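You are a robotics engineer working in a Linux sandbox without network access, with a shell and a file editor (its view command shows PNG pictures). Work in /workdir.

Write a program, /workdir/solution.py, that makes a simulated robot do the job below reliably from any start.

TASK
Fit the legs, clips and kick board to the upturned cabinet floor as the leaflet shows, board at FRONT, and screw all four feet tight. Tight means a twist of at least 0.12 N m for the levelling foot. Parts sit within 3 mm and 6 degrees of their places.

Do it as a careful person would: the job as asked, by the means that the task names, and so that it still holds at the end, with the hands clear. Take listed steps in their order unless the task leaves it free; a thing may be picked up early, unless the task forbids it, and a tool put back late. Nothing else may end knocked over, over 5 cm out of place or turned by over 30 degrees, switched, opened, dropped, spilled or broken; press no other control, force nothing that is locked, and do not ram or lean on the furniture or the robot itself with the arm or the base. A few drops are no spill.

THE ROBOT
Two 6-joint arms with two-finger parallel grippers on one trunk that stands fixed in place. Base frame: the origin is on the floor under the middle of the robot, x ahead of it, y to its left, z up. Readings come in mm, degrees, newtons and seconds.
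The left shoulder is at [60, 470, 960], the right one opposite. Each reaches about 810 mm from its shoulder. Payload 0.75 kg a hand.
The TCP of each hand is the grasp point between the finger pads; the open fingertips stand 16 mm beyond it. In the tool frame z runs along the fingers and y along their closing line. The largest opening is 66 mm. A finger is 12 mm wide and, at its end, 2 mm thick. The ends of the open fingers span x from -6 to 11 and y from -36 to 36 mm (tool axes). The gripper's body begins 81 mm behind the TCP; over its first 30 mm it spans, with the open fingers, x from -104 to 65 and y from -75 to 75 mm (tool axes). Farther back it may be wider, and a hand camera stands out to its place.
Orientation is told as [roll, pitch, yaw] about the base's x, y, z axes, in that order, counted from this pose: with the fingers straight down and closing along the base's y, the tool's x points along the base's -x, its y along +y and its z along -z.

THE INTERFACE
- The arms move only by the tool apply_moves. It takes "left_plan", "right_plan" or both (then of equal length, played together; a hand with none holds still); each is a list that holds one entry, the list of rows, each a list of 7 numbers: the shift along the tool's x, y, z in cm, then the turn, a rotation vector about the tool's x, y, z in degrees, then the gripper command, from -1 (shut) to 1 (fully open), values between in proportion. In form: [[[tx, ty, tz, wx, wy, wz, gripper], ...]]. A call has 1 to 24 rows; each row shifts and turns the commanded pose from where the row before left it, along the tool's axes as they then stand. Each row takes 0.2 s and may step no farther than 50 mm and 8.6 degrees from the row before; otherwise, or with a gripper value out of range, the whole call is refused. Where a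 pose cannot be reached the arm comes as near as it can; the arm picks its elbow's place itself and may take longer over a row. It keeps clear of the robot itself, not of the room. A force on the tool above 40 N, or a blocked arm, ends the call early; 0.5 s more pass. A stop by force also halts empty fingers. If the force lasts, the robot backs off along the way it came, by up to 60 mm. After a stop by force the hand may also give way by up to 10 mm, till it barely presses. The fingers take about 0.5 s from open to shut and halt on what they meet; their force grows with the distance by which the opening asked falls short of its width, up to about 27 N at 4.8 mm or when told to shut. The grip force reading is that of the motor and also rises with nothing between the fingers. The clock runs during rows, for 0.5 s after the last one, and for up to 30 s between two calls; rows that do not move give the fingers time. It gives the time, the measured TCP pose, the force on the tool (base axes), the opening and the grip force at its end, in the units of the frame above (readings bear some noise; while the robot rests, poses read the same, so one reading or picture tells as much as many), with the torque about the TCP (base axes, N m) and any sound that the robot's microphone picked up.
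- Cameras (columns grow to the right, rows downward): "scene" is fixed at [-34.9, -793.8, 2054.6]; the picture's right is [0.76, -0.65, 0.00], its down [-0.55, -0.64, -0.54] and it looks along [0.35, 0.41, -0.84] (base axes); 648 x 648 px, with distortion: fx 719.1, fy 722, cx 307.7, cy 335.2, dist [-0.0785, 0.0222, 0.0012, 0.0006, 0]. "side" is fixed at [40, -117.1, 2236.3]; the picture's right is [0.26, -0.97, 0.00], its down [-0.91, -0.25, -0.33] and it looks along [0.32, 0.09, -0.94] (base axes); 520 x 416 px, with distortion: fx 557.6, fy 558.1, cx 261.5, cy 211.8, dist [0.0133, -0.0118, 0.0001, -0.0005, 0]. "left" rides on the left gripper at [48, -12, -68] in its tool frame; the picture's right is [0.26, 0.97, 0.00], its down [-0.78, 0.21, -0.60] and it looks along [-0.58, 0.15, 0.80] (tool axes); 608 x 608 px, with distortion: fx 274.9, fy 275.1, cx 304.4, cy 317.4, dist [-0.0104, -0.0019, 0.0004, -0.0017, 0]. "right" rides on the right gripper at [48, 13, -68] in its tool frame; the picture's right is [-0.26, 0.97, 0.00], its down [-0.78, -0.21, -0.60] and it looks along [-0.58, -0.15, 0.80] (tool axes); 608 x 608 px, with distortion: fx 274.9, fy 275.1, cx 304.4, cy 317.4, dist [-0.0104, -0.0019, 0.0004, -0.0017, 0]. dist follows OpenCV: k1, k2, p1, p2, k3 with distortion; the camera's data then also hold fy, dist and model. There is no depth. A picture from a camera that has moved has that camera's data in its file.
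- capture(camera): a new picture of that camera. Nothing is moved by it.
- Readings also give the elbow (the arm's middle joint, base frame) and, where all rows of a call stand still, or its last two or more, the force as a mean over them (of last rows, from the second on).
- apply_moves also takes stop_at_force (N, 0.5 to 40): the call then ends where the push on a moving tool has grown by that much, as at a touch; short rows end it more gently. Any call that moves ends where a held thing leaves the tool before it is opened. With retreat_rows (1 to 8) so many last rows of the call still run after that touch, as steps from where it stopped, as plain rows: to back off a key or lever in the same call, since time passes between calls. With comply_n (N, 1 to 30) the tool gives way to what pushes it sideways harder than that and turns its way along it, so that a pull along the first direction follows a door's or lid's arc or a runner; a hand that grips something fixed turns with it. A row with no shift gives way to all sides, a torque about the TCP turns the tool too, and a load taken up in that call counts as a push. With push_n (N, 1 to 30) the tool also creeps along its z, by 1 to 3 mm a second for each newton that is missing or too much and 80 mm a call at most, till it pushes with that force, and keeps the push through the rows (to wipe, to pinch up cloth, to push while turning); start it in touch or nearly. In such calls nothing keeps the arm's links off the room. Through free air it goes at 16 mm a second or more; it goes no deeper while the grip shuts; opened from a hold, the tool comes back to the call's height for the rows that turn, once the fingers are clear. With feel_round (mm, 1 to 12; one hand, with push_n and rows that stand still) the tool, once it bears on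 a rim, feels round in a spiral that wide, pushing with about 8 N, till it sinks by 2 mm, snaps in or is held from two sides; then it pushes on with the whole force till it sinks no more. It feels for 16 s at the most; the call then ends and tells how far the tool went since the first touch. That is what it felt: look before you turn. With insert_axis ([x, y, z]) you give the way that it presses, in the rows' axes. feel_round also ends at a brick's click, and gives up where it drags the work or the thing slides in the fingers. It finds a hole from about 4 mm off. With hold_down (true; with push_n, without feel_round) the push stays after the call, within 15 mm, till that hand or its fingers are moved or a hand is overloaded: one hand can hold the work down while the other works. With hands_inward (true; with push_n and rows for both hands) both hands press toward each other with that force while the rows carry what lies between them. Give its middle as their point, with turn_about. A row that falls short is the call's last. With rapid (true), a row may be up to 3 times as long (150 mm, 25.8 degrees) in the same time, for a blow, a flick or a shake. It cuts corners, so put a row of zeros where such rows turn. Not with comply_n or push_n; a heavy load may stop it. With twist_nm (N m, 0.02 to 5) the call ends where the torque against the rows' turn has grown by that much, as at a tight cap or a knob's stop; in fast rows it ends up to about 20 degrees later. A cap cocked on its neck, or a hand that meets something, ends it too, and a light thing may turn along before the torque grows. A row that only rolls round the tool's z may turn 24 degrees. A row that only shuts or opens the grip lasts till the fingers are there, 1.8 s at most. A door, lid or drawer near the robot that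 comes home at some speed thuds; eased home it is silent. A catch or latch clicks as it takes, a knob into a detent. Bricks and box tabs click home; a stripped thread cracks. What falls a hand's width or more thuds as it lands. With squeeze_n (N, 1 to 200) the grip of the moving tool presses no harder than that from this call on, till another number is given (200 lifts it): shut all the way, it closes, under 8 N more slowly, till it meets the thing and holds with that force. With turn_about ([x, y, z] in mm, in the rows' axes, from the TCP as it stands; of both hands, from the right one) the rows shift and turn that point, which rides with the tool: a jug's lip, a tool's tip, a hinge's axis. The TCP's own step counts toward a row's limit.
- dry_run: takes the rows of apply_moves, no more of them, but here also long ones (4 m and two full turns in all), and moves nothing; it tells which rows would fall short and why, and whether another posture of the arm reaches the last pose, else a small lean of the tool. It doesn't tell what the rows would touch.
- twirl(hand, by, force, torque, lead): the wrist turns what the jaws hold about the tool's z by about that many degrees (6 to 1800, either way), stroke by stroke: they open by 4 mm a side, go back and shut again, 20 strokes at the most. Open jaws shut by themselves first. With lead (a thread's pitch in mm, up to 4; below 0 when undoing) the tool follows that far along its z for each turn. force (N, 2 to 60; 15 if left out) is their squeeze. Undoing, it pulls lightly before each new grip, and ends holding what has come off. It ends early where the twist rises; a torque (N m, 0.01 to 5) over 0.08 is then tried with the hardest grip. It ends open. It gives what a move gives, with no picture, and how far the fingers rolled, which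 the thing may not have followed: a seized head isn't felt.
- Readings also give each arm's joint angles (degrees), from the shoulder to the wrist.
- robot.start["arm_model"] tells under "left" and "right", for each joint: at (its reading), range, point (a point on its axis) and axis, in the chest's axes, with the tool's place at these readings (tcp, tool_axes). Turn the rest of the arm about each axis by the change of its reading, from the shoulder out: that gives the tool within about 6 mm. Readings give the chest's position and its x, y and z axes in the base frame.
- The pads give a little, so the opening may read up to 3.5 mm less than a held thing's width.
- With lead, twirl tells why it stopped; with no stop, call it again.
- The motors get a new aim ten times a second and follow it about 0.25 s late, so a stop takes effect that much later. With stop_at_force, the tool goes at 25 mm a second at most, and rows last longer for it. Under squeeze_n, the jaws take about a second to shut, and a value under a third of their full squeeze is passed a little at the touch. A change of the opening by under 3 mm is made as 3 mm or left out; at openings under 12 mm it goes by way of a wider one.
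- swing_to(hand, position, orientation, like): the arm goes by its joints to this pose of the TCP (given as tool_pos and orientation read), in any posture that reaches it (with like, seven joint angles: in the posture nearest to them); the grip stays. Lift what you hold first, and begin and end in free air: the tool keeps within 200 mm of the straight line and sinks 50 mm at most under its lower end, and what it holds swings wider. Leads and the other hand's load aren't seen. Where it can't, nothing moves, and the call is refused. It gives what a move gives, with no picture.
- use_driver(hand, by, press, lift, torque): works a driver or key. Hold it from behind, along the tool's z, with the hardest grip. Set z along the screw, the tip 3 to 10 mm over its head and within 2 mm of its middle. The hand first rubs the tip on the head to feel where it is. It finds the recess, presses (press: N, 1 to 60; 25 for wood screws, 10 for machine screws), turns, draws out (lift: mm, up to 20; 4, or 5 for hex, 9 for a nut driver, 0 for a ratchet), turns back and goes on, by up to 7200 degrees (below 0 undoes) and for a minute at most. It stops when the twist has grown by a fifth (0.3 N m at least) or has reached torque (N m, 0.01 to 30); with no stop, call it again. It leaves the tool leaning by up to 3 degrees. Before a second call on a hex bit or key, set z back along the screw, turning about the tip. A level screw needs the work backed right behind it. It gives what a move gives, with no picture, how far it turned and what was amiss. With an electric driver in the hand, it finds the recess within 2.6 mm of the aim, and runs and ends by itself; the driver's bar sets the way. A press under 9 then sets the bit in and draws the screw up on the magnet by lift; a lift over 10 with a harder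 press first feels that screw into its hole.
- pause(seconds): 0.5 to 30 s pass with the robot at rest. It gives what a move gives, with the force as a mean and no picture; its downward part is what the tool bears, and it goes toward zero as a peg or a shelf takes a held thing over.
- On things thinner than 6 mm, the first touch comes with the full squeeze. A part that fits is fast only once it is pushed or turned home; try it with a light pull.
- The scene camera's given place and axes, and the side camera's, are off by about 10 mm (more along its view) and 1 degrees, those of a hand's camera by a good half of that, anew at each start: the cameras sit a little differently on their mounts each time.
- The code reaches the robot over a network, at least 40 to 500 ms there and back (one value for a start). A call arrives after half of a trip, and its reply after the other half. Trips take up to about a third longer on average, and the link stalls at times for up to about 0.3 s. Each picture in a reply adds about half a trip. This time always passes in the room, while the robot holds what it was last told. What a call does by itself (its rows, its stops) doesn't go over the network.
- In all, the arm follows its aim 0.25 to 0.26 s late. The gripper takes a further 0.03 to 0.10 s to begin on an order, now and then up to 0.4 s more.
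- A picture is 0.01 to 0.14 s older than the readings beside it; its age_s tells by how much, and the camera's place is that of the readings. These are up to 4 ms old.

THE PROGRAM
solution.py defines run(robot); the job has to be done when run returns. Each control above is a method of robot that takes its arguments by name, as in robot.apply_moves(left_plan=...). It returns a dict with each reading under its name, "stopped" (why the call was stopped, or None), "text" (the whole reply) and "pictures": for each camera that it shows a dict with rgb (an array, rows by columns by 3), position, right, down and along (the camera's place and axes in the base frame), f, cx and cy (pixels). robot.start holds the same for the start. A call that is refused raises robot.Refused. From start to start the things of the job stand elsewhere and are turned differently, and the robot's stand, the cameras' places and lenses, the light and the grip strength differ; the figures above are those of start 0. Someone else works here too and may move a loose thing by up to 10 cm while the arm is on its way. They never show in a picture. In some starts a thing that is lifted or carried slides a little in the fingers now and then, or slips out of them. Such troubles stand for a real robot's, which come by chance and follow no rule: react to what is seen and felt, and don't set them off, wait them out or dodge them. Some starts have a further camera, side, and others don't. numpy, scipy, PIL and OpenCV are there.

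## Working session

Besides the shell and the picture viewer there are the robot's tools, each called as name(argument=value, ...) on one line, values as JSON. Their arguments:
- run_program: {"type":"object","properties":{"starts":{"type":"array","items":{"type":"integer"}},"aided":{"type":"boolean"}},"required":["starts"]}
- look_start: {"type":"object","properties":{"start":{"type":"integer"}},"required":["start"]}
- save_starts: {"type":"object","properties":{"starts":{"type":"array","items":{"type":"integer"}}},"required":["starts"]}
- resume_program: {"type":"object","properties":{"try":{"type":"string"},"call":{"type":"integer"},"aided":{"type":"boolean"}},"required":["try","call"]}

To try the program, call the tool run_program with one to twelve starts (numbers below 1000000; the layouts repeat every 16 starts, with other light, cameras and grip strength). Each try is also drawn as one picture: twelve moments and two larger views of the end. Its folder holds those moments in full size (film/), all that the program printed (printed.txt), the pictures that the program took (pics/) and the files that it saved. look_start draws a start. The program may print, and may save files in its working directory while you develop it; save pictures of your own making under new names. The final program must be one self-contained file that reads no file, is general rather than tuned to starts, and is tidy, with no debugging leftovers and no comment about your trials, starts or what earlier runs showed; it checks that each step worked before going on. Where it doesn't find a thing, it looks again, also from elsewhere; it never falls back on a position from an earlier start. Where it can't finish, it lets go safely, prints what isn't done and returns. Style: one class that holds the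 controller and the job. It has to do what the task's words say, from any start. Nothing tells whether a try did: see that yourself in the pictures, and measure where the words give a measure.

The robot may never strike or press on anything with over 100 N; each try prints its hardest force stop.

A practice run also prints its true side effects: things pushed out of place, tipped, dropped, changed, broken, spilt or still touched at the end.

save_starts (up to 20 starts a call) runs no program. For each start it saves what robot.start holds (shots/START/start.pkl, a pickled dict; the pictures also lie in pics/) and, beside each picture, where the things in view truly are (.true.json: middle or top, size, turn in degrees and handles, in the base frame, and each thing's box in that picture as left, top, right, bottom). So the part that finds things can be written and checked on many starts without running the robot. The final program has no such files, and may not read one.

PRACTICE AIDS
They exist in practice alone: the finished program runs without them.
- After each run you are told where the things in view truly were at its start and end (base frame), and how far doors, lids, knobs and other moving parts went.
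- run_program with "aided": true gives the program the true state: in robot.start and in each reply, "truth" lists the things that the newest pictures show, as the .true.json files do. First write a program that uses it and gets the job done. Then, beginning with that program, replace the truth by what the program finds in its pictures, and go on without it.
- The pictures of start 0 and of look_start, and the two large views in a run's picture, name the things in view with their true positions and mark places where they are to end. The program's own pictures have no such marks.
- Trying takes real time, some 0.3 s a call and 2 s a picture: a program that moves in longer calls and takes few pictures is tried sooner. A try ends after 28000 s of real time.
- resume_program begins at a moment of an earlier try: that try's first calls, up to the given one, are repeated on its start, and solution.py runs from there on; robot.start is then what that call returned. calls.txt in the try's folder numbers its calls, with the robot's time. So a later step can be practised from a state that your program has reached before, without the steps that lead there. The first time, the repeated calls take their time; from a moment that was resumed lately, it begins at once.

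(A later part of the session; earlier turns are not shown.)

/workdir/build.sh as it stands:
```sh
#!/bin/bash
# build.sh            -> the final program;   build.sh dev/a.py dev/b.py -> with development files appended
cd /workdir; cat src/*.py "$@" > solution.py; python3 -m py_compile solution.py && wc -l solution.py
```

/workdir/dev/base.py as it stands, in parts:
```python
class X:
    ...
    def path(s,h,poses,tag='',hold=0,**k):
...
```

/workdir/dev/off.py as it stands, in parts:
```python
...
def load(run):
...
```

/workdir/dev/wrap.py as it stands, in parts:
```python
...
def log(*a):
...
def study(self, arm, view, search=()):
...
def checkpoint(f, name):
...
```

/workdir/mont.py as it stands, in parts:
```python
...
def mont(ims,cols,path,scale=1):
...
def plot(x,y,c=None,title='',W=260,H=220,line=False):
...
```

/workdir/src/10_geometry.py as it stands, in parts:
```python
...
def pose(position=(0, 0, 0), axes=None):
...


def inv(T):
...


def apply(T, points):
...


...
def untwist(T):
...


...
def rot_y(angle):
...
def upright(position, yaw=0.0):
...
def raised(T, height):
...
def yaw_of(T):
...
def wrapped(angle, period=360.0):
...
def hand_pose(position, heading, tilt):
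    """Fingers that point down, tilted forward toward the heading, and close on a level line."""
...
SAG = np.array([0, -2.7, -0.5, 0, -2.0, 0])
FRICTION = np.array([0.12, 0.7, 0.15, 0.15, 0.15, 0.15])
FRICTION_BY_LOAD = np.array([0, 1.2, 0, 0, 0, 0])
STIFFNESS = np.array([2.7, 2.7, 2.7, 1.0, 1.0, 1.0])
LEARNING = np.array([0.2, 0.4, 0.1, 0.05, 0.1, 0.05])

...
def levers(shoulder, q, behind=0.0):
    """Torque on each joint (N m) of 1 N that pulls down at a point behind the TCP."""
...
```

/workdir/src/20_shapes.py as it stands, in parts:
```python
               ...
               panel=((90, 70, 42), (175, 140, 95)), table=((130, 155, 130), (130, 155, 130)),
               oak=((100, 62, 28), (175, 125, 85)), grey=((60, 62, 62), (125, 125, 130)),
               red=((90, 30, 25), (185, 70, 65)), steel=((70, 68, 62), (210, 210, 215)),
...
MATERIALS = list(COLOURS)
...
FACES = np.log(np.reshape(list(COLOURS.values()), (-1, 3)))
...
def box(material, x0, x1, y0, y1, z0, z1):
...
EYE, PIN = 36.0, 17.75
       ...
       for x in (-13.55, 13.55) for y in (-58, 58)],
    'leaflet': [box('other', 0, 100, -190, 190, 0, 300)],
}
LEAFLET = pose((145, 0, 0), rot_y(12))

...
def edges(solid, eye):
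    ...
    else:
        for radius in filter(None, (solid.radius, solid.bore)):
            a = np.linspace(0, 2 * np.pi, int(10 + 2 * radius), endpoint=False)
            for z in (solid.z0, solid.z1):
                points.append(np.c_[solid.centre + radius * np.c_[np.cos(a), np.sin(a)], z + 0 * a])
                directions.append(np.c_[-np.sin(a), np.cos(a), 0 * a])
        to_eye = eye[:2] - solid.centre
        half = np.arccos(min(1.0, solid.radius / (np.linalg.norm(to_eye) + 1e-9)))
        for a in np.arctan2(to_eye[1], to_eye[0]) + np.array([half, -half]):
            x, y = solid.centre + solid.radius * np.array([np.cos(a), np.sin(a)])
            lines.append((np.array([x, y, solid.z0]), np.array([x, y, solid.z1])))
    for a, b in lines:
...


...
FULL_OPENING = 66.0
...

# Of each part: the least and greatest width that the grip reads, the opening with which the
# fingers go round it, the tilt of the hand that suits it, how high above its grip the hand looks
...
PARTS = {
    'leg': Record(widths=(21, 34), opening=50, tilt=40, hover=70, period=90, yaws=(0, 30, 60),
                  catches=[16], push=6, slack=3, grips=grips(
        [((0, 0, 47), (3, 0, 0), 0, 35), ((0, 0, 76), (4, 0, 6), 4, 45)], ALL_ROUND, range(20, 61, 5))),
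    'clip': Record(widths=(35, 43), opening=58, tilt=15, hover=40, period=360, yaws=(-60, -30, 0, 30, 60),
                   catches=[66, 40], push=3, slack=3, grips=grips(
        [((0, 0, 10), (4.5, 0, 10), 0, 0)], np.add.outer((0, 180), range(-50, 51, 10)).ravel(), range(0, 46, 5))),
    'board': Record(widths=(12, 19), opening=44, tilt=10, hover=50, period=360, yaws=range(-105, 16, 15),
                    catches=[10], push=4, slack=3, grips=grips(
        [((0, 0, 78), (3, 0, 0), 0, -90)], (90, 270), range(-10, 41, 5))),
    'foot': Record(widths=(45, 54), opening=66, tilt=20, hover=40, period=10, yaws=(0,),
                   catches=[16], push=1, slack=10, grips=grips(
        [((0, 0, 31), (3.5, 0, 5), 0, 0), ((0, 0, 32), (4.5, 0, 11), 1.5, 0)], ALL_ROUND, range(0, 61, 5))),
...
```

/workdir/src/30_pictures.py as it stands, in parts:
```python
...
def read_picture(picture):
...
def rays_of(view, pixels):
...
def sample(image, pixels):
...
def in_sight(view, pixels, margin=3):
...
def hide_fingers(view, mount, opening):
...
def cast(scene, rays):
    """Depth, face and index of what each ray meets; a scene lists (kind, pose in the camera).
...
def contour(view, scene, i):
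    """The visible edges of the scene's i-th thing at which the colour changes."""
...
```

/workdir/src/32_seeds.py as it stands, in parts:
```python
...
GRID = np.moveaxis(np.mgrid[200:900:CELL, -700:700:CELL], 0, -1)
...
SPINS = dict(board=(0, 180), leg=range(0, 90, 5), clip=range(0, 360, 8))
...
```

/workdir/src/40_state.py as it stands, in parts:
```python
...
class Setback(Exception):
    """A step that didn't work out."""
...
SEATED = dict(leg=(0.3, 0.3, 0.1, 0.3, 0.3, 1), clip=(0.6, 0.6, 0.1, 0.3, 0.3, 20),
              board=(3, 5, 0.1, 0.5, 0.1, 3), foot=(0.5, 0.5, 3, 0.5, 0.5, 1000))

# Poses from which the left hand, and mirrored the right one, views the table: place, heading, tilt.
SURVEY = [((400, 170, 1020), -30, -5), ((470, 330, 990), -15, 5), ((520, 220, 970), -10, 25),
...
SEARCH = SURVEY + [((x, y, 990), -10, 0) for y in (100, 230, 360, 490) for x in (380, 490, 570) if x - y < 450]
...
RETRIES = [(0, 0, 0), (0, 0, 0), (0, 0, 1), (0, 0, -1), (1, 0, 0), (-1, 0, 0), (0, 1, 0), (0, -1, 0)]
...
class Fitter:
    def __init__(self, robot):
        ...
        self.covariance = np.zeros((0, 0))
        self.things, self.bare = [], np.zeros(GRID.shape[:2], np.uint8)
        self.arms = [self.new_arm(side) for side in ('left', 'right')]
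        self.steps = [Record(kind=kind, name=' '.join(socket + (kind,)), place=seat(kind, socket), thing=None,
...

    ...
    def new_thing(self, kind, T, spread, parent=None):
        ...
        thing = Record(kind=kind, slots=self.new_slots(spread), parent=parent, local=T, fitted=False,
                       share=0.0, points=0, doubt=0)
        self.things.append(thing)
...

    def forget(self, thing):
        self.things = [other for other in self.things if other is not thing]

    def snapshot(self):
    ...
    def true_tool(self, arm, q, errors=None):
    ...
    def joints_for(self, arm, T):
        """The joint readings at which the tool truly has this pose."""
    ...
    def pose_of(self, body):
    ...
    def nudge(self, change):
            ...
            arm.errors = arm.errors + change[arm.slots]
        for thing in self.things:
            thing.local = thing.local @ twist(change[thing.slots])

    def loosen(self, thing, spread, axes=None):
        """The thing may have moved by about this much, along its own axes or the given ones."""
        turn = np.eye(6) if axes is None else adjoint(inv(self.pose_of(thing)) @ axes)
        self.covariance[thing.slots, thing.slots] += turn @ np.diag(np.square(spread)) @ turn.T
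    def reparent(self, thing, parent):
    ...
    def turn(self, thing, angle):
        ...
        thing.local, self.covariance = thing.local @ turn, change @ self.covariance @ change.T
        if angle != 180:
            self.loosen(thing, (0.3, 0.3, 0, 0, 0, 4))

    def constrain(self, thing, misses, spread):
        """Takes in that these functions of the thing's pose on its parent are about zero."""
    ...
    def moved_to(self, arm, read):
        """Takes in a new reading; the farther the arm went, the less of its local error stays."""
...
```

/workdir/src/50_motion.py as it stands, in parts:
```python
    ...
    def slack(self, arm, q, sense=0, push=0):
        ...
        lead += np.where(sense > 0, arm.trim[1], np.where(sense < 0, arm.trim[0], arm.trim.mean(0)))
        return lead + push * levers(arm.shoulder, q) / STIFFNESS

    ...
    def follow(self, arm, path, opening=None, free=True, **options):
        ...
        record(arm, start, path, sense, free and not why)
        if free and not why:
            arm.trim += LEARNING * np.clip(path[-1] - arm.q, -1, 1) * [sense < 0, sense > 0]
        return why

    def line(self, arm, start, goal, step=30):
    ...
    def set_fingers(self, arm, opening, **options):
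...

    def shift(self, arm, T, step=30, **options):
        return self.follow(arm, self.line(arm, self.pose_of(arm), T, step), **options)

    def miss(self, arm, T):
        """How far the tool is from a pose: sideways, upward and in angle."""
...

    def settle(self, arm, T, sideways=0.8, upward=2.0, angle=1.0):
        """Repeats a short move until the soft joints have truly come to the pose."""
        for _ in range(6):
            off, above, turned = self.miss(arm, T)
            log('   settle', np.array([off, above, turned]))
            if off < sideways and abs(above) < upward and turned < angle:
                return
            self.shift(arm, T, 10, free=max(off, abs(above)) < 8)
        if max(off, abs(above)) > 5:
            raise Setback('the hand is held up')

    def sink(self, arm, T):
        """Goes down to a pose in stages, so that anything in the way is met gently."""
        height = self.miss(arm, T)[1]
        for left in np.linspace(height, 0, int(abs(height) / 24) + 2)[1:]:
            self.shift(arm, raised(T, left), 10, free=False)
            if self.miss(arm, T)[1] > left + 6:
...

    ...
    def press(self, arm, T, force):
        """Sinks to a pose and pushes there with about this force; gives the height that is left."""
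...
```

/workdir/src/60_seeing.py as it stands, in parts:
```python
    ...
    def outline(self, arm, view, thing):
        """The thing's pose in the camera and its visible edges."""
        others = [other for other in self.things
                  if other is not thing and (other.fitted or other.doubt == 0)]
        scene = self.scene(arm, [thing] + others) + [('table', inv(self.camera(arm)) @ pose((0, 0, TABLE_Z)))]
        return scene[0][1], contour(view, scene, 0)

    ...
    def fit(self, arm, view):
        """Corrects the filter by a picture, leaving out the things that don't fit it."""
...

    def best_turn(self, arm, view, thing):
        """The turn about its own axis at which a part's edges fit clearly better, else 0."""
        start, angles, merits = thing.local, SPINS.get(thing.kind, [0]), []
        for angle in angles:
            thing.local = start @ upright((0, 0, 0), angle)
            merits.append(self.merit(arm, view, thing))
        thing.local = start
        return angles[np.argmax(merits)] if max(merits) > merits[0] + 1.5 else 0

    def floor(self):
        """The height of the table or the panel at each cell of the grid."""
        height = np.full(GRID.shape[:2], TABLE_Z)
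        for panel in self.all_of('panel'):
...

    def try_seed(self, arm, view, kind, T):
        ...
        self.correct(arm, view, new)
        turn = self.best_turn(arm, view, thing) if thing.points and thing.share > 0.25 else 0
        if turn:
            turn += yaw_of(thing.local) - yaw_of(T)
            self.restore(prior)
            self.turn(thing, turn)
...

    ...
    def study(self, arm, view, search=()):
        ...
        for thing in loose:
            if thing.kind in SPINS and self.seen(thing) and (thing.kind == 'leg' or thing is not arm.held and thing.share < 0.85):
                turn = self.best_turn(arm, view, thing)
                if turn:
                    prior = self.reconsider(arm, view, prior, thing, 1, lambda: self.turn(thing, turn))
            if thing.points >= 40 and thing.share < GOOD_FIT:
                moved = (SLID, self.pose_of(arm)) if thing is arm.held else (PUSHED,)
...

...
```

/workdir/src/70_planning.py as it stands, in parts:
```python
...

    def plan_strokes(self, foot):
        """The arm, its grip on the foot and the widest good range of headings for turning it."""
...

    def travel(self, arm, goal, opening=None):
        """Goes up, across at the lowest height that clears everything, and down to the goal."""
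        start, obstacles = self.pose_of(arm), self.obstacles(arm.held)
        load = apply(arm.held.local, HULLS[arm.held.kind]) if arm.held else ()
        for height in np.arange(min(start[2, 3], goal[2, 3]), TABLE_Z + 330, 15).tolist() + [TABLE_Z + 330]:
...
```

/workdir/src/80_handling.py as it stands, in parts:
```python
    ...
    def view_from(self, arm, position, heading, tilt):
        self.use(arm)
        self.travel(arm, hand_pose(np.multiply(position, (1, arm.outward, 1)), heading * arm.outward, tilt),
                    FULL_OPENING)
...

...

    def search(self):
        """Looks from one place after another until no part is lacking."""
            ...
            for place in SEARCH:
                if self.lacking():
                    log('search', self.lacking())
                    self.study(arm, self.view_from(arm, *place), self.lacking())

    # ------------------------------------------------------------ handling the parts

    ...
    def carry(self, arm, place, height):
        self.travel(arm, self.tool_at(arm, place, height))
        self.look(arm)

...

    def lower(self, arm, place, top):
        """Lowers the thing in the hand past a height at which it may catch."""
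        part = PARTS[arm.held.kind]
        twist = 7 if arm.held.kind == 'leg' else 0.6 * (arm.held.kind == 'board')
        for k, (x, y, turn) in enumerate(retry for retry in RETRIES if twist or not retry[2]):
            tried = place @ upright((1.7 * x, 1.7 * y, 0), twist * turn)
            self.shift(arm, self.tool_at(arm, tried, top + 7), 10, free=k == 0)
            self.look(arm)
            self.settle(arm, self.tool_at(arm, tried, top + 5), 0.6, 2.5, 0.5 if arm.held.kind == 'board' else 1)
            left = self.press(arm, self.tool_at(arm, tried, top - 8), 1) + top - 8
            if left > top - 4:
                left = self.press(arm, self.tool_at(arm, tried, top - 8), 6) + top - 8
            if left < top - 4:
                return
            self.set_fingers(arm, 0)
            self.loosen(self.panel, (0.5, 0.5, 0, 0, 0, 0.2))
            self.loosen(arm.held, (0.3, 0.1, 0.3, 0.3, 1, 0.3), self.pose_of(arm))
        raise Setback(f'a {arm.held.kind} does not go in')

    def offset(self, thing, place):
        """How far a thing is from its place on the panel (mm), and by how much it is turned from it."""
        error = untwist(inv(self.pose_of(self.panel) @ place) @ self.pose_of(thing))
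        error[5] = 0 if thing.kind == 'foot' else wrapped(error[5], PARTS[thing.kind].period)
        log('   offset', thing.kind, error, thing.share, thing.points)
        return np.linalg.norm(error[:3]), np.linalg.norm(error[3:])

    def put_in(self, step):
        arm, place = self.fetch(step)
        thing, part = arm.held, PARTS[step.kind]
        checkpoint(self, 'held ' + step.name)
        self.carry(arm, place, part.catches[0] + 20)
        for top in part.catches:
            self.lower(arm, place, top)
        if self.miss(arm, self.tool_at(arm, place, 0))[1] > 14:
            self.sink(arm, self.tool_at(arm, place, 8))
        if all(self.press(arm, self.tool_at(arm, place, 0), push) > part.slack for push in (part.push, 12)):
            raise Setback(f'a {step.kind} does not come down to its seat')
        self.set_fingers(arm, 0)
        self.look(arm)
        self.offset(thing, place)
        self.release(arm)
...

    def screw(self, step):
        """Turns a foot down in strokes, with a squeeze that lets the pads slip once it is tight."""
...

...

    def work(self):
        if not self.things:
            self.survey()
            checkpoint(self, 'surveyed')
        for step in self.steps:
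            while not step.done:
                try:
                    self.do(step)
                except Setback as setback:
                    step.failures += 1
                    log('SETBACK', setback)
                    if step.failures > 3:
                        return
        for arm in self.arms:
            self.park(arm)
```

View /workdir/v/a.png

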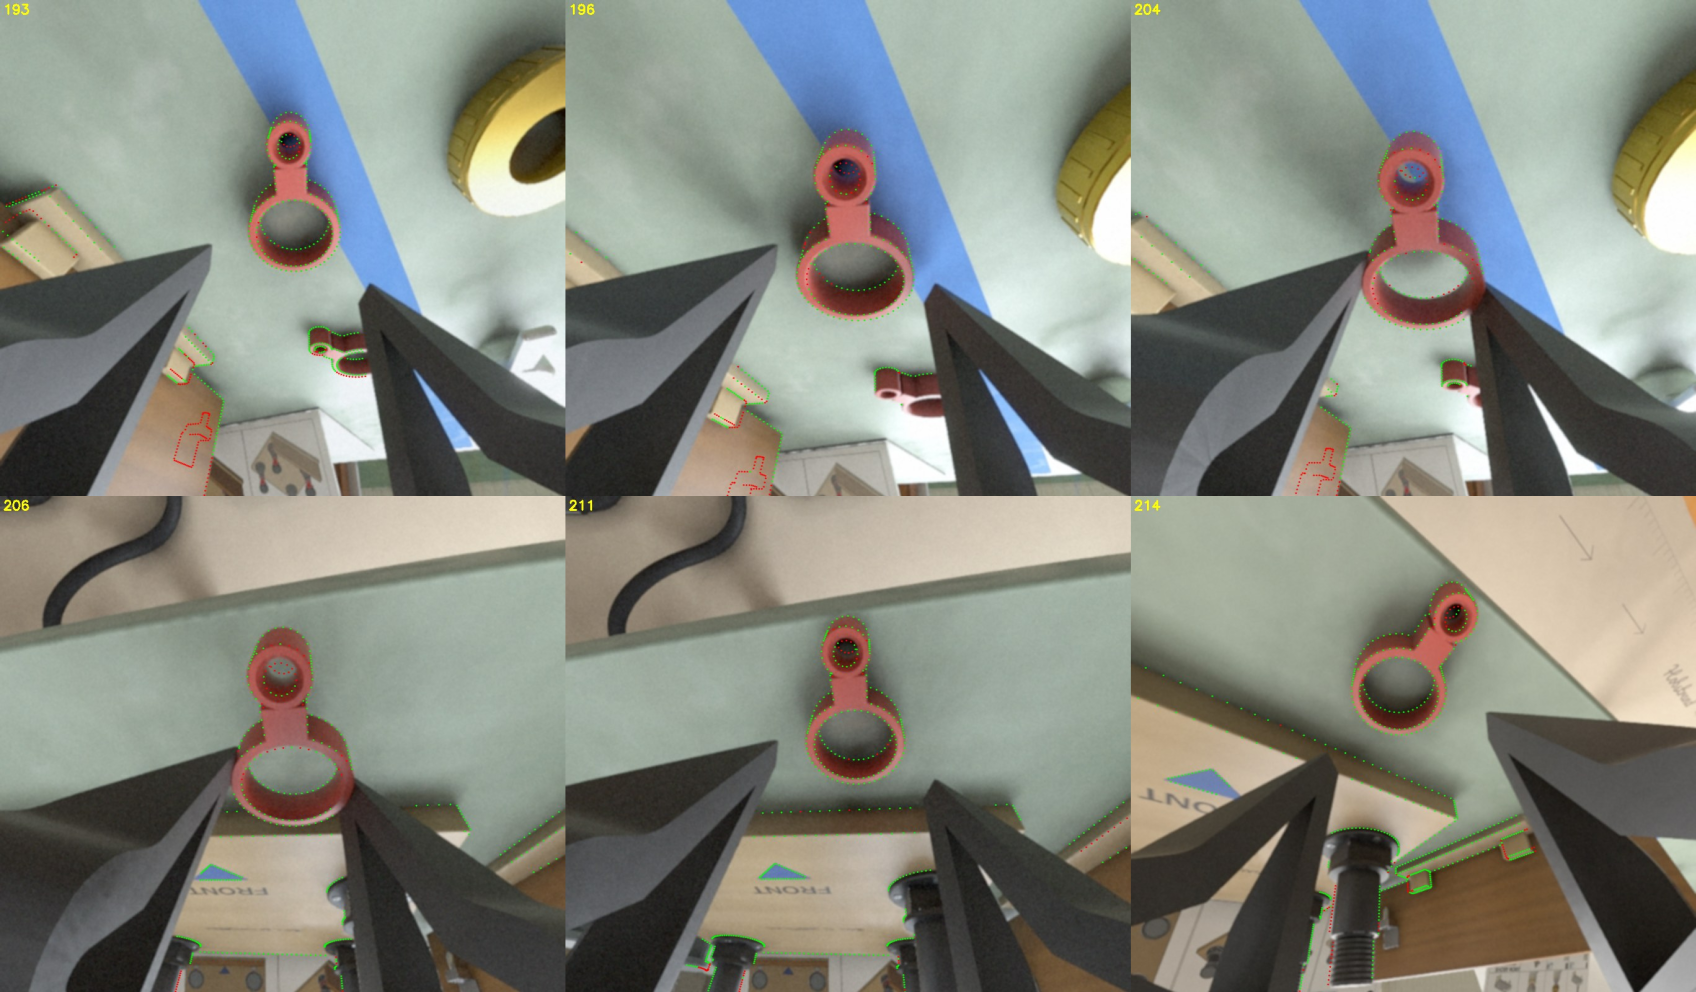

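```bash
cd /workdir && cat > dev/fr.py <<'E'
exec(open('/workdir/dev/off.py').read())
rows=[]
for run in sys.argv[1:]:
    M=pickle.load(open(run+'/moves.pkl','rb')); L=pickle.load(open(run+'/log.pkl','rb')); st=L[0]['reply']
    for m in M:
        if not m['free']: continue
        sh=np.add(st['chest position'],st['arm_model'][m['side']]['point'][1])
        q=m['path'][-1]; lev=levers(sh,q,120); s=m['sense']
        lead=SAG*lev+(FRICTION+FRICTION_BY_LOAD*np.abs(lev))*s+np.where(s>0,m['trim'][1],np.where(s<0,m['trim'][0],m['trim'].mean(0)))
        need=lead+(q-m['q'])
        P=np.vstack([m['start'],m['path']]); 
        rows.append(dict(side=m['side'],lev=lev,s=s,need=need,res=q-m['q'],step=q-m['start'],last=P[-1]-P[-2],held=m['held'],n=m['n'],run=run))
ims=[]
for j in range(6):
    r=rows
    ims.append(plot([np.clip(x['step'][j],-2,2) for x in r],[x['res'][j] for x in r],[x['side']=='right' for x in r],f'res{j} vs step',300,260))
for j in range(6):
    ims.append(plot([x['lev'][j] if j in(1,2,4,3) else x['n'] for x in r],[x['need'][j] for x in r],[(3 if x['held']=='board' else int(x['s'][j])+1) for x in r],f'need{j} vs lever',300,260))
mont(ims,6,'v/a.png')
print(len(rows),np.std([x['res'] for x in rows],0))
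E
python3 dev/fr.py runs/014_start0; python3 - <<'E'
import pickle,numpy as np
np.set_printoptions(precision=2,suppress=True,linewidth=200)
for m in pickle.load(open('/workdir/runs/014_start0/moves.pkl','rb')):
    if 345<=m['n']<=355 or 194<=m['n']<=202: print(m['n'],'want',m['path'][-1]-m['start'],'res',m['path'][-1]-m['q'],m['free'])
E
```

```text
154 [0.11 0.31 0.48 0.68 0.28 0.67]
194 want [ 0.16  2.22 -0.15 -0.92 -2.06  1.49] res [ 0.09 -0.1  -0.02 -0.02 -0.02  0.09] False
195 want [ 0.08  1.92  0.2  -0.36 -2.25  0.53] res [-0.08  0.07 -0.18 -0.05  0.1   0.04] False
197 want [-0.07  0.6   0.03 -0.22 -0.6   0.33] res [-0.09  0.02 -0.24  0.09  0.05 -0.  ] True
198 want [-0.1   0.03 -0.24  0.11  0.04 -0.03] res [-0.06  0.04 -0.22  0.01  0.05 -0.12] True
199 want [-0.07  0.05 -0.22  0.02  0.05 -0.13] res [-0.04  0.04 -0.18 -0.13 -0.44 -0.19] True
200 want [-0.04  0.04 -0.18 -0.12 -0.44 -0.2 ] res [-0.06  0.02 -0.14 -0.2  -0.01  0.05] True
201 want [-0.06  0.02 -0.14 -0.2  -0.02  0.03] res [-0.05  0.07 -0.18 -0.01  0.4  -0.19] True
345 want [-10.78  -0.94  -7.13   4.68  11.33 -26.24] res [ 0.06 -0.23 -0.29 -0.04  0.01 -0.02] True
347 want [ 0.03  0.21  1.24  0.19 -1.94 -0.33] res [ 0.07  0.03 -0.54 -0.01 -0.06  0.08] True
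349 want [ 0.01  0.23 -0.42  0.2  -0.35 -0.02] res [ 0.05 -0.26 -0.34 -0.03  0.11 -0.07] True
350 want [ 0.06 -0.26 -0.34 -0.03  0.11 -0.08] res [ 0.03 -0.22 -0.12  0.05 -0.09 -0.07] True
351 want [ 0.03 -0.22 -0.12  0.05 -0.09 -0.07] res [ 0.05 -0.2  -0.24 -0.02  0.09 -0.12] True
352 want [ 0.05 -0.2  -0.24 -0.02  0.09 -0.12] res [-0.09 -0.19 -0.06  0.33 -0.22 -0.01] True
353 want [-0.09 -0.19 -0.06  0.33 -0.22 -0.01] res [ 0.05 -0.2  -0.01  0.29  0.12 -0.16] True
354 want [ 0.06 -0.2  -0.01  0.29  0.12 -0.16] res [-0.01 -0.23  0.2   0.28 -0.08 -0.04] True
```

View /workdir/v/a.png

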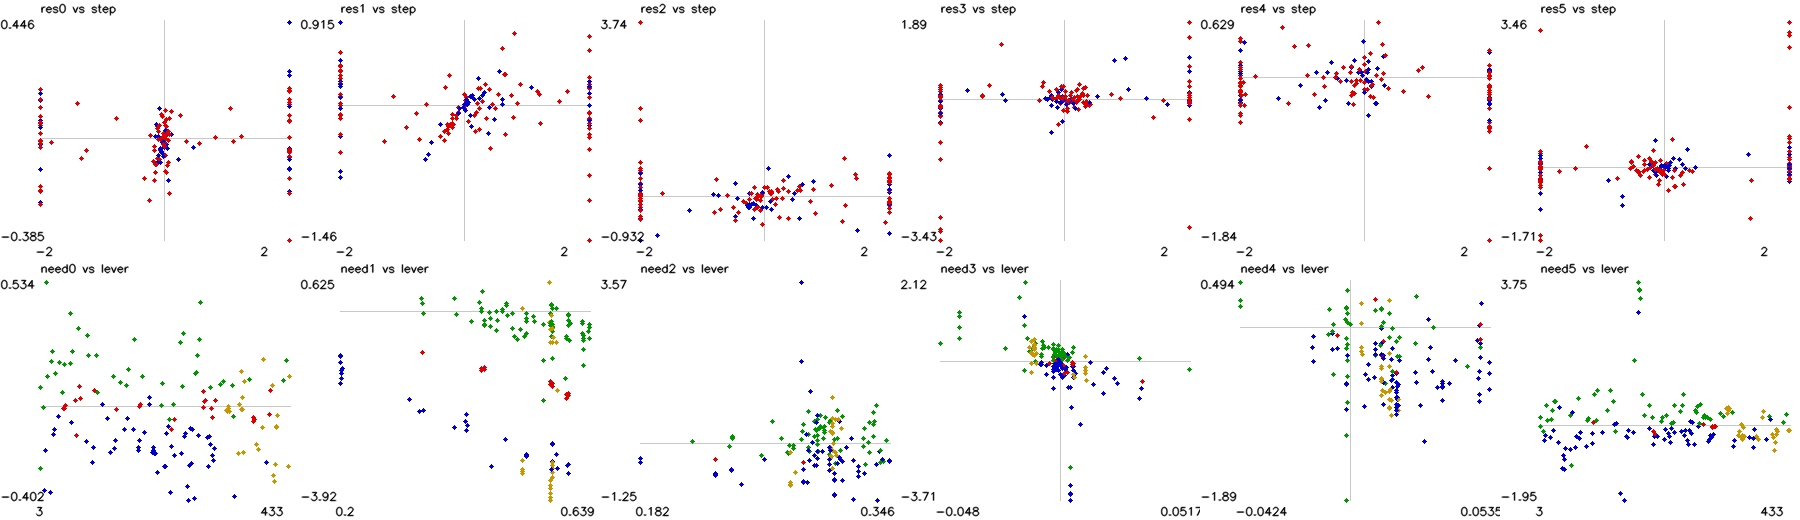

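```bash
cd /workdir && cat >> dev/off.py <<'E'

import gzip
def log(*a): print(*[round(float(x), 2) if isinstance(x, (float, np.floating)) else x for x in a]) if VERBOSE else None
VERBOSE = False
def looks(run): return sorted(int(os.path.basename(p)[:4]) for p in glob.glob(run + '/st/*.pkl.gz'))
_cache = {}
def before_look(run, n):
    """The fitter, arm and view as they were just before look n was studied."""
    if run not in _cache:
        L = pickle.load(open(run + '/log.pkl', 'rb')); first = 0
        m = [l for l in open(run + '/debug.txt') if 'resumed' in l]
        if m: first = int(m[0][1:m[0].index(']')])
        files = {c: sorted(glob.glob(run + f'/pics/*_{c}.png'), key=lambda f: int(os.path.basename(f).split('_')[0])) for c in ('left', 'right')}
        pics = {}
        for k in range(len(L) - 1, 0, -1):
            for c, p in L[k].get('reply', {}).get('pictures', {}).items():
                if c in files: p['file'] = files[c].pop(); pics[k + first] = (p, L[k]['reply'].get('truth'))
        _cache[run] = pics
    p, truth = _cache[run][n]; p = dict(p, rgb=cv2.imread(p['file'])[..., ::-1].copy())
    d, side, read, opening, search = pickle.load(gzip.open(f'{run}/st/{n:04d}.pkl.gz'))
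    f = Fitter.__new__(Fitter); f.__dict__.update(d); view = read_picture(p); view.read, view.opening, view.n, view.truth, view.search = read, opening, n, truth, search
    return f, f.arms[side == 'right'], view
E
cat > dev/col.py <<'E'
exec(open('/workdir/dev/off.py').read())
acc={}
for run in sys.argv[1:]:
  for n in looks(run)[::2]:
    f,arm,view=before_look(run,n)
    if not f.things: continue
    f.moved_to(arm,view.read); hide_fingers(view,arm.mount,view.opening); f.fit(arm,view)
    px=np.mgrid[4:604:6,4:604:6].reshape(2,-1).T.astype(float); px=px[in_sight(view,px)]
    scene=f.scene(arm)
    fs=[cast(scene,rays_of(view,px+d))[1] for d in((0,0),(3,0),(-3,0),(0,3),(0,-3))]
    ok=np.all([x==fs[0] for x in fs],0); c=sample(view.image,px)
    for k in np.unique(fs[0][ok]):
        m=ok&(fs[0]==k)
        if m.sum()>8: acc.setdefault(k,[]).append(np.median(c[m],0))
for k,v in sorted(acc.items()):
    v=np.array(v); l=np.log(v+10)
    print(MATERIALS[k//2],['side','top'][k%2],len(v),np.median(v,0).round(),'light',np.percentile(l.mean(1),[10,50,90]),'r-b',np.percentile(l[:,0]-l[:,2],[10,50,90]),'model',np.exp(FACES[k]).round())
E
python3 dev/col.py runs/014_start0
```

```text
black side 48 [26. 24. 21.] light [3.27 3.52 3.68] r-b [0.04 0.15 0.32] model [35. 35. 37.]
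black top 46 [37. 36. 36.] light [3.5  3.84 4.32] r-b [-0.07  0.02  0.09] model [45. 45. 47.]
rim side 34 [17. 16. 13.] light [2.99 3.23 3.43] r-b [0.1  0.2  0.29] model [35. 35. 37.]
rim top 11 [45. 44. 43.] light [3.43 3.98 4.61] r-b [-0.01  0.02  0.05] model [85. 85. 87.]
panel side 23 [67. 58. 40.] light [3.97 4.16 4.37] r-b [0.39 0.51 0.66] model [90. 70. 42.]
panel top 57 [163. 137. 102.] light [4.77 4.95 5.04] r-b [0.36 0.42 0.52] model [175. 140.  95.]
oak side 34 [76. 55. 37.] light [3.86 4.13 4.51] r-b [0.5  0.67 0.89] model [100.  62.  28.]
oak top 19 [105.  74.  46.] light [4.25 4.41 4.78] r-b [0.61 0.71 0.81] model [175. 125.  85.]
grey side 22 [37. 38. 34.] light [3.66 3.84 4.01] r-b [0.02 0.04 0.07] model [60. 62. 62.]
grey top 23 [103. 104. 104.] light [4.67 4.73 4.8 ] r-b [-0.02 -0.01 -0.  ] model [125. 125. 130.]
red side 20 [85. 28. 19.] light [3.68 3.86 3.98] r-b [0.94 1.12 1.42] model [90. 30. 25.]
red top 15 [129.  53.  45.] light [4.1  4.35 4.75] r-b [0.75 0.94 0.99] model [185.  70.  65.]
steel side 4 [68. 68. 63.] light [4.28 4.34 4.81] r-b [0.05 0.12 0.22] model [70. 68. 62.]
steel top 2 [123. 110.  93.] light [4.67 4.75 4.83] r-b [-0.01  0.3   0.61] model [210. 210. 215.]
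blue top 15 [ 60.  86. 148.] light [4.39 4.63 4.71] r-b [-0.94 -0.83 -0.63] model [ 50.  90. 170.]
other side 61 [114. 116.  97.] light [4.6  4.77 4.98] r-b [0.03 0.14 0.27] model [140. 140. 130.]
vague side 28 [144. 105.  72.] light [4.19 4.73 5.32] r-b [-0.01  0.13  0.69] model [1. 1. 1.]
vague top 14 [11. 10. 10.] light [2.6  3.   3.73] r-b [0.   0.05 0.08] model [1. 1. 1.]
```

```bash
cd /workdir && cat > ed.py <<'E'
def edit(path, *pairs):
    path = '/workdir/src/' + [f for f in __import__('os').listdir('/workdir/src') if f.startswith(path)][0]
    s = open(path).read()
    for a, b in zip(pairs[::2], pairs[1::2]):
        assert s.count(a) == 1, (path, s.count(a), a)
        s = s.replace(a, b)
    open(path, 'w').write(s)
def swap(path, start, end, new):
    """Replaces the text from the start marker up to (not including) the end marker."""
    path = '/workdir/src/' + [f for f in __import__('os').listdir('/workdir/src') if f.startswith(path)][0]
    s = open(path).read(); assert s.count(start) == 1, (s.count(start), start)
    i = s.index(start); j = s.index(end, i + 1) if end else len(s)
    open(path, 'w').write(s[:i] + new + s[j:])
E
python3 - <<'E'
from ed import *
edit('10','FRICTION = np.array([0.12, 0.7, 0.15, 0.15, 0.15, 0.15])','FRICTION = np.array([0.08, 0.75, 0.15, 0.12, 0.12, 0.12])',
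 'LEARNING = np.array([0.2, 0.4, 0.1, 0.05, 0.1, 0.05])','LEARNING = np.array([0.3, 0.4, 0.35, 0.1, 0.2, 0.1])')
edit('20','oak=((100, 62, 28), (175, 125, 85))','oak=((80, 52, 27), (135, 92, 55))',
'''        for radius in filter(None, (solid.radius, solid.bore)):
            a = np.linspace(0, 2 * np.pi, int(10 + 2 * radius), endpoint=False)
''','''        to_eye = eye[:2] - solid.centre
        bearing = np.arctan2(to_eye[1], to_eye[0])
        for radius in filter(None, (solid.radius, solid.bore)):
            a = bearing + np.linspace(0, 2 * np.pi, int(10 + 2 * radius), endpoint=False)
''','''        to_eye = eye[:2] - solid.centre
        half =''','''        half =''','for a in np.arctan2(to_eye[1], to_eye[0]) + np.array([half, -half]):','for a in (bearing + half, bearing - half):',
"'leg': Record(widths=(21, 34),","'leg': Record(weight=0.4, widths=(21, 34),","'clip': Record(widths","'clip': Record(weight=0.1, widths","'board': Record(widths","'board': Record(weight=2.0, widths","'foot': Record(widths","'foot': Record(weight=0.4, widths",
"# Of each part: the least and","# Of each part: its weight (N), the least and",
"'leaflet': [box('other', 0, 100, -190, 190, 0, 300)]","'leaflet': [box('other', 0, 100, -165, 270, 0, 300)]","LEAFLET = pose((145, 0, 0), rot_y(12))","LEAFLET = pose((147, 0, 0), rot_y(20))")
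edit('40',"share=0.0, points=0, doubt=0)","share=0.0, points=0, doubt=0, votes=np.zeros(len(SPINS.get(kind, ()))))",
'''        if angle != 180:
''','''        thing.votes = np.roll(thing.votes, -round(angle / SPINS[thing.kind][1]))
        if thing.kind != 'board':
''',
"        self.things, self.bare = [], np.zeros(GRID.shape[:2], np.uint8)\n","        self.things, self.bare, self.lost_at = [], np.zeros(GRID.shape[:2], np.uint8), np.zeros(2)\n",
'''    def forget(self, thing):
''','''    def forget(self, thing):
        self.lost_at = self.pose_of(thing)[:2, 3]
''')
edit('50','''        return lead + push * levers(arm.shoulder, q) / STIFFNESS''','''        weight = PARTS[arm.held.kind].weight if arm.held else 0
        return lead + (push - weight) * levers(arm.shoulder, q) / STIFFNESS''',
'''        if free and not why:
            arm.trim += LEARNING * np.clip(path[-1] - arm.q, -1, 1) * [sense < 0, sense > 0]
''','''        if free and not why:
            rate = LEARNING / (1 if len(path) < 3 else 3)
            arm.trim += rate * np.clip(path[-1] - arm.q, -0.7, 0.7) * [sense < 0, sense > 0]
''','''    def shift(self, arm, T, step=30, **options):
''','''    def check_reach(self, arm, T):
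        q = self.joints_for(arm, T)
        if np.linalg.norm(self.true_tool(arm, q)[:3, 3] - T[:3, 3]) > 3 or not self.within_limits(arm, T):
            raise Setback('the hand cannot reach the place')

    def shift(self, arm, T, step=30, **options):
''')
swap('50','    def settle(','    def sink(','''    def settle(self, arm, T, sideways=0.8, upward=2.0, angle=1.0):
        """Repeats a short move until the soft joints have truly come to the pose. The shoulder
        sticks most, so it stays as it is where a slightly different height allows that."""
        self.check_reach(arm, T)
        for _ in range(7):
            off, above, turned = self.miss(arm, T)
            log('   settle', np.array([off, above, turned]))
            if off < sideways and abs(above) < upward and turned < angle:
                return
            shoulder = [self.joints_for(arm, raised(T, height))[1] for height in (0, 1)]
            height = (arm.q[1] - shoulder[0]) / (shoulder[1] - shoulder[0])
            self.shift(arm, raised(T, height * (abs(height) < 0.8 * upward)), 10, free=max(off, abs(above)) < 8)
        if max(off, abs(above)) > 5:
            raise Setback('the hand is held up')

''')
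swap('60','    def best_turn(','    def floor(','''    def best_turn(self, arm, view, thing):
        """Adds up, look by look, how well a part's edges fit at each turn about its own axis;
        gives the turn at which they fit clearly better, else 0."""
        start, angles, votes = thing.local, SPINS[thing.kind], thing.votes
        for k, angle in enumerate(angles):
            thing.local = start @ upright((0, 0, 0), angle)
            votes[k] += self.merit(arm, view, thing)
        thing.local = start
        votes[:] = np.maximum(votes - votes.max(), -15)
        return wrapped(angles[np.argmax(votes)], PARTS[thing.kind].period) if votes[0] < -2 else 0

''')
edit('60','''        turn = self.best_turn(arm, view, thing) if thing.points and thing.share > 0.25 else 0
        if turn:
            turn += yaw_of(thing.local) - yaw_of(T)
''','''        turn = kind in SPINS and thing.points and thing.share > 0.25 and self.best_turn(arm, view, thing)
        if turn:
            turn += wrapped(yaw_of(thing.local) - yaw_of(T))
''','''            if thing.kind in SPINS and self.seen(thing) and (thing.kind == 'leg' or thing is not arm.held and thing.share < 0.85):
                turn = self.best_turn(arm, view, thing)
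                if turn:
                    prior = self.reconsider(arm, view, prior, thing, 1, lambda: self.turn(thing, turn))
''','''            sure = thing.kind != 'leg' and (thing is arm.held or thing.share > 0.85)
            if thing.kind in SPINS and thing.points and not sure:
                turn = self.best_turn(arm, view, thing)
                if turn:
                    prior = self.reconsider(arm, view, prior, thing, -1, lambda: self.turn(thing, turn))
''',
'''        for thing in self.things:
            thing.doubt = 0 if self.seen(thing) else thing.doubt + (self.missed(thing) and thing.points >= 40)
''','''        for thing in self.things:
            if self.seen(thing):
                thing.doubt = 0
            elif thing.points >= 40:
                thing.doubt, self.lost_at = thing.doubt + 1, self.pose_of(thing)[:2, 3]
''',
'''        others = [other for other in self.things
                  if other is not thing and (other.fitted or other.doubt == 0)]
''','''        others = [other for other in self.things if other is not thing]
''')
edit('70','''        start, obstacles = self.pose_of(arm), self.obstacles(arm.held)
''','''        start, obstacles = self.pose_of(arm), self.obstacles(arm.held)
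''','''    def plan_strokes(self, foot):''','''    def plan_view(self, point, things):
        """The arm and its pose from which most is seen of these things around a point."""
        best, view = Record(cost=np.inf), read_picture(self.robot.start['pictures']['left'])
        hide_fingers(view, self.arms[0].mount, FULL_OPENING)
        for arm in self.arms:
            bearing = np.degrees(np.arctan2(*(point - arm.shoulder)[1::-1]))
            tools = np.array([hand_pose(point, bearing + turn, tilt) @ pose((-12, 0, -distance))
                              for turn in (-60, -30, 0, 30, 60) for tilt in (0, 15, 30, 45) for distance in (75, 115)])
            room = self.room(arm, tools, FULL_OPENING, self.obstacles())
            costs = np.where(room.min(0) > 12, self.strain(arm, tools, 20), np.inf) + arm.parked
            for cost, tool in zip(costs[costs < 6], tools[costs < 6]):
                back = inv(tool @ arm.mount)
                scene = [(thing.kind, back @ self.pose_of(thing)) for thing in things + self.things]
                cost += sum(400 / (10 + len(contour(view, scene, i).points)) for i in range(len(things)))
                if cost < best.cost:
                    best = Record(cost=cost, arm=arm, tool=tool)
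        return best

    def plan_strokes(self, foot):''')
swap('80','    def search(self):','    # ------------------------------------------------------------ handling','''    def search(self, needed):
        """Looks for lacking parts, first where one was last seen; everywhere if a needed one is lacking."""
        def remoteness(arm, place):
            return np.linalg.norm(np.multiply(place[0][:2], (1, arm.outward)) + (30, 0) - self.lost_at) + 60 * arm.parked

        places = sorted(((arm, place) for arm in self.arms for place in SEARCH), key=lambda pair: remoteness(*pair))
        for k, (arm, place) in enumerate(places):
            if not self.lacking() or k >= 4 and not set(needed) & set(self.lacking()):
                return
            log('search', self.lacking())
            self.study(arm, self.view_from(arm, *place), self.lacking())

''')
edit('80','''        self.use(arm)
        self.travel(arm, raised(planned @ grip, part.hover), part.opening)''','''        self.use(arm)
        self.travel(arm, raised(planned @ grip, part.hover), part.opening)''',
'''        self.travel(arm, self.tool_at(arm, place, height))
''','''        self.check_reach(arm, self.tool_at(arm, place, 0))
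        self.travel(arm, self.tool_at(arm, place, height))
''')
swap('80','    def lower(','    def screw(','''    def lower(self, arm, place, top):
        """Lowers the thing in the hand past a height at which it may catch; gives the pose it went to."""
        part = PARTS[arm.held.kind]
        for k, (x, y, turn) in enumerate(retry for retry in RETRIES if part.wiggle or not retry[2]):
            change = upright((1.7 * x, 1.7 * y, 0), part.wiggle * turn)
            self.shift(arm, self.tool_at(arm, place @ change, top + 7), 10, free=k == 0)
            self.look(arm)
            self.settle(arm, self.tool_at(arm, place @ change, top + 5), 0.6, 2.5, 0.5 if arm.held.kind == 'board' else 1)
            if any(self.press(arm, self.tool_at(arm, place @ change, top - 8), push) < 4 for push in (1, 6)):
                return place @ upright((0, 0, 0), part.wiggle * turn)
            self.set_fingers(arm, 0)
            self.loosen(self.panel, (0.5, 0.5, 0, 0, 0, 0.2))
            self.loosen(arm.held, (0.3, 0.1, 0.3, 0.3, 1, 0.3), self.pose_of(arm))
        raise Setback(f'a {arm.held.kind} does not go in')

    def in_place(self, step, thing):
        """Whether the thing was last seen in the step's place; if so, it counts as fitted there."""
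        if not any(thing is other for other in self.things) or thing.doubt:
            return False
        if thing.parent is not self.panel:
            self.reparent(thing, self.panel)
        place = step.place @ upright((0, 0, 0), yaw_of(inv(step.place) @ thing.local) * (step.kind in ('leg', 'foot')))
        error, (sideways, upward, angle) = untwist(inv(place) @ thing.local), PARTS[step.kind].limits
        log('   offset', step.name, error, thing.share, thing.points)
        thing.fitted = (np.linalg.norm(error[:2]) < sideways and error[2] < upward and np.linalg.norm(error[3:]) < angle)
        if thing.fitted:
            self.constrain(thing, lambda T: untwist(inv(place) @ T), SEATED[step.kind])
        return thing.fitted

    def inspect(self, steps):
        """Takes a fresh look at the parts of these steps around each clip among them, and opens
        again the steps whose parts are out of place."""
        for step in steps:
            step.thing.fitted = False
            self.loosen(step.thing, DISTURBED[step.kind])
        for clip in [step for step in steps if step.kind == 'clip']:
            things = [step.thing for step in steps if step is clip or step.kind != 'clip']
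            plan = self.plan_view(apply(self.pose_of(self.panel) @ clip.place, (-EYE, 0, 14)), things)
            log('inspect', plan.arm.side, plan.cost)
            self.use(plan.arm)
            self.travel(plan.arm, plan.tool, FULL_OPENING)
            self.look(plan.arm)
        for step in steps:
            if not self.in_place(step, step.thing):
                step.thing, step.done = None, False

    def put_in(self, step):
        arm, place = self.fetch(step)
        thing, part = arm.held, PARTS[step.kind]
        checkpoint(self, 'held ' + step.name)
        self.carry(arm, place, part.catches[0] + 20)
        for top in part.catches:
            place = self.lower(arm, place, top)
        if self.miss(arm, self.tool_at(arm, place, 0))[1] > 14:
            self.sink(arm, self.tool_at(arm, place, 8))
        if all(self.press(arm, self.tool_at(arm, place, 0), push) > part.slack for push in (part.push, 12)):
            raise Setback(f'a {step.kind} does not come down to its seat')
        self.set_fingers(arm, 0)
        self.release(arm)
        step.thing = thing
        if step.kind == 'board':
            self.inspect([other for other in self.steps if other.kind in ('clip', 'board')])
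        else:
            self.loosen(thing, (0, 0, part.slack / 2, 0, 0, 0))
            self.look(arm)
            step.thing = thing if self.in_place(step, thing) else None
        if step.thing is None:
            raise Setback(f'the {step.name} does not sit right')

''')
edit('80',"""        if self.lacking():
            self.search()
""","""        self.search(('panel', step.kind))
""")
swap('80','    def work(self):',None,'''    def work(self):
        if not self.things:
            self.survey()
            checkpoint(self, 'surveyed')
        while not all(step.done for step in self.steps):
            step = next(step for step in self.steps if not step.done)
            try:
                self.do(step)
            except Setback as setback:
                step.failures += 1
                log('SETBACK', setback)
                if step.failures > 3:
                    return
        for arm in self.arms:
            self.park(arm)
''')
edit('20',"catches=[16], push=6, slack=3,","catches=[16], wiggle=7, push=6, slack=3, limits=(3, 3, 6),",
"catches=[66, 40], push=3, slack=3,","catches=[66, 40], wiggle=0, push=3, slack=3, limits=(2.8, 2.5, 3.5),",
"catches=[10], push=4, slack=3,","catches=[10], wiggle=0.6, push=4, slack=3, limits=(2.8, 2.5, 4),",
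"catches=[16], push=1, slack=10,","catches=[16], wiggle=0, push=1, slack=10, limits=(4, 6, 9),")
edit('40','''# Poses from which the left''','''DISTURBED = dict(clip=(0.5, 0.5, 0.3, 0.5, 0.5, 5), board=(1.5, 1.5, 0.5, 0.3, 0.5, 0.5))

# Poses from which the left''')
E
./build.sh dev/rec.py dev/wrap.py
```

```text
1817 solution.py
```

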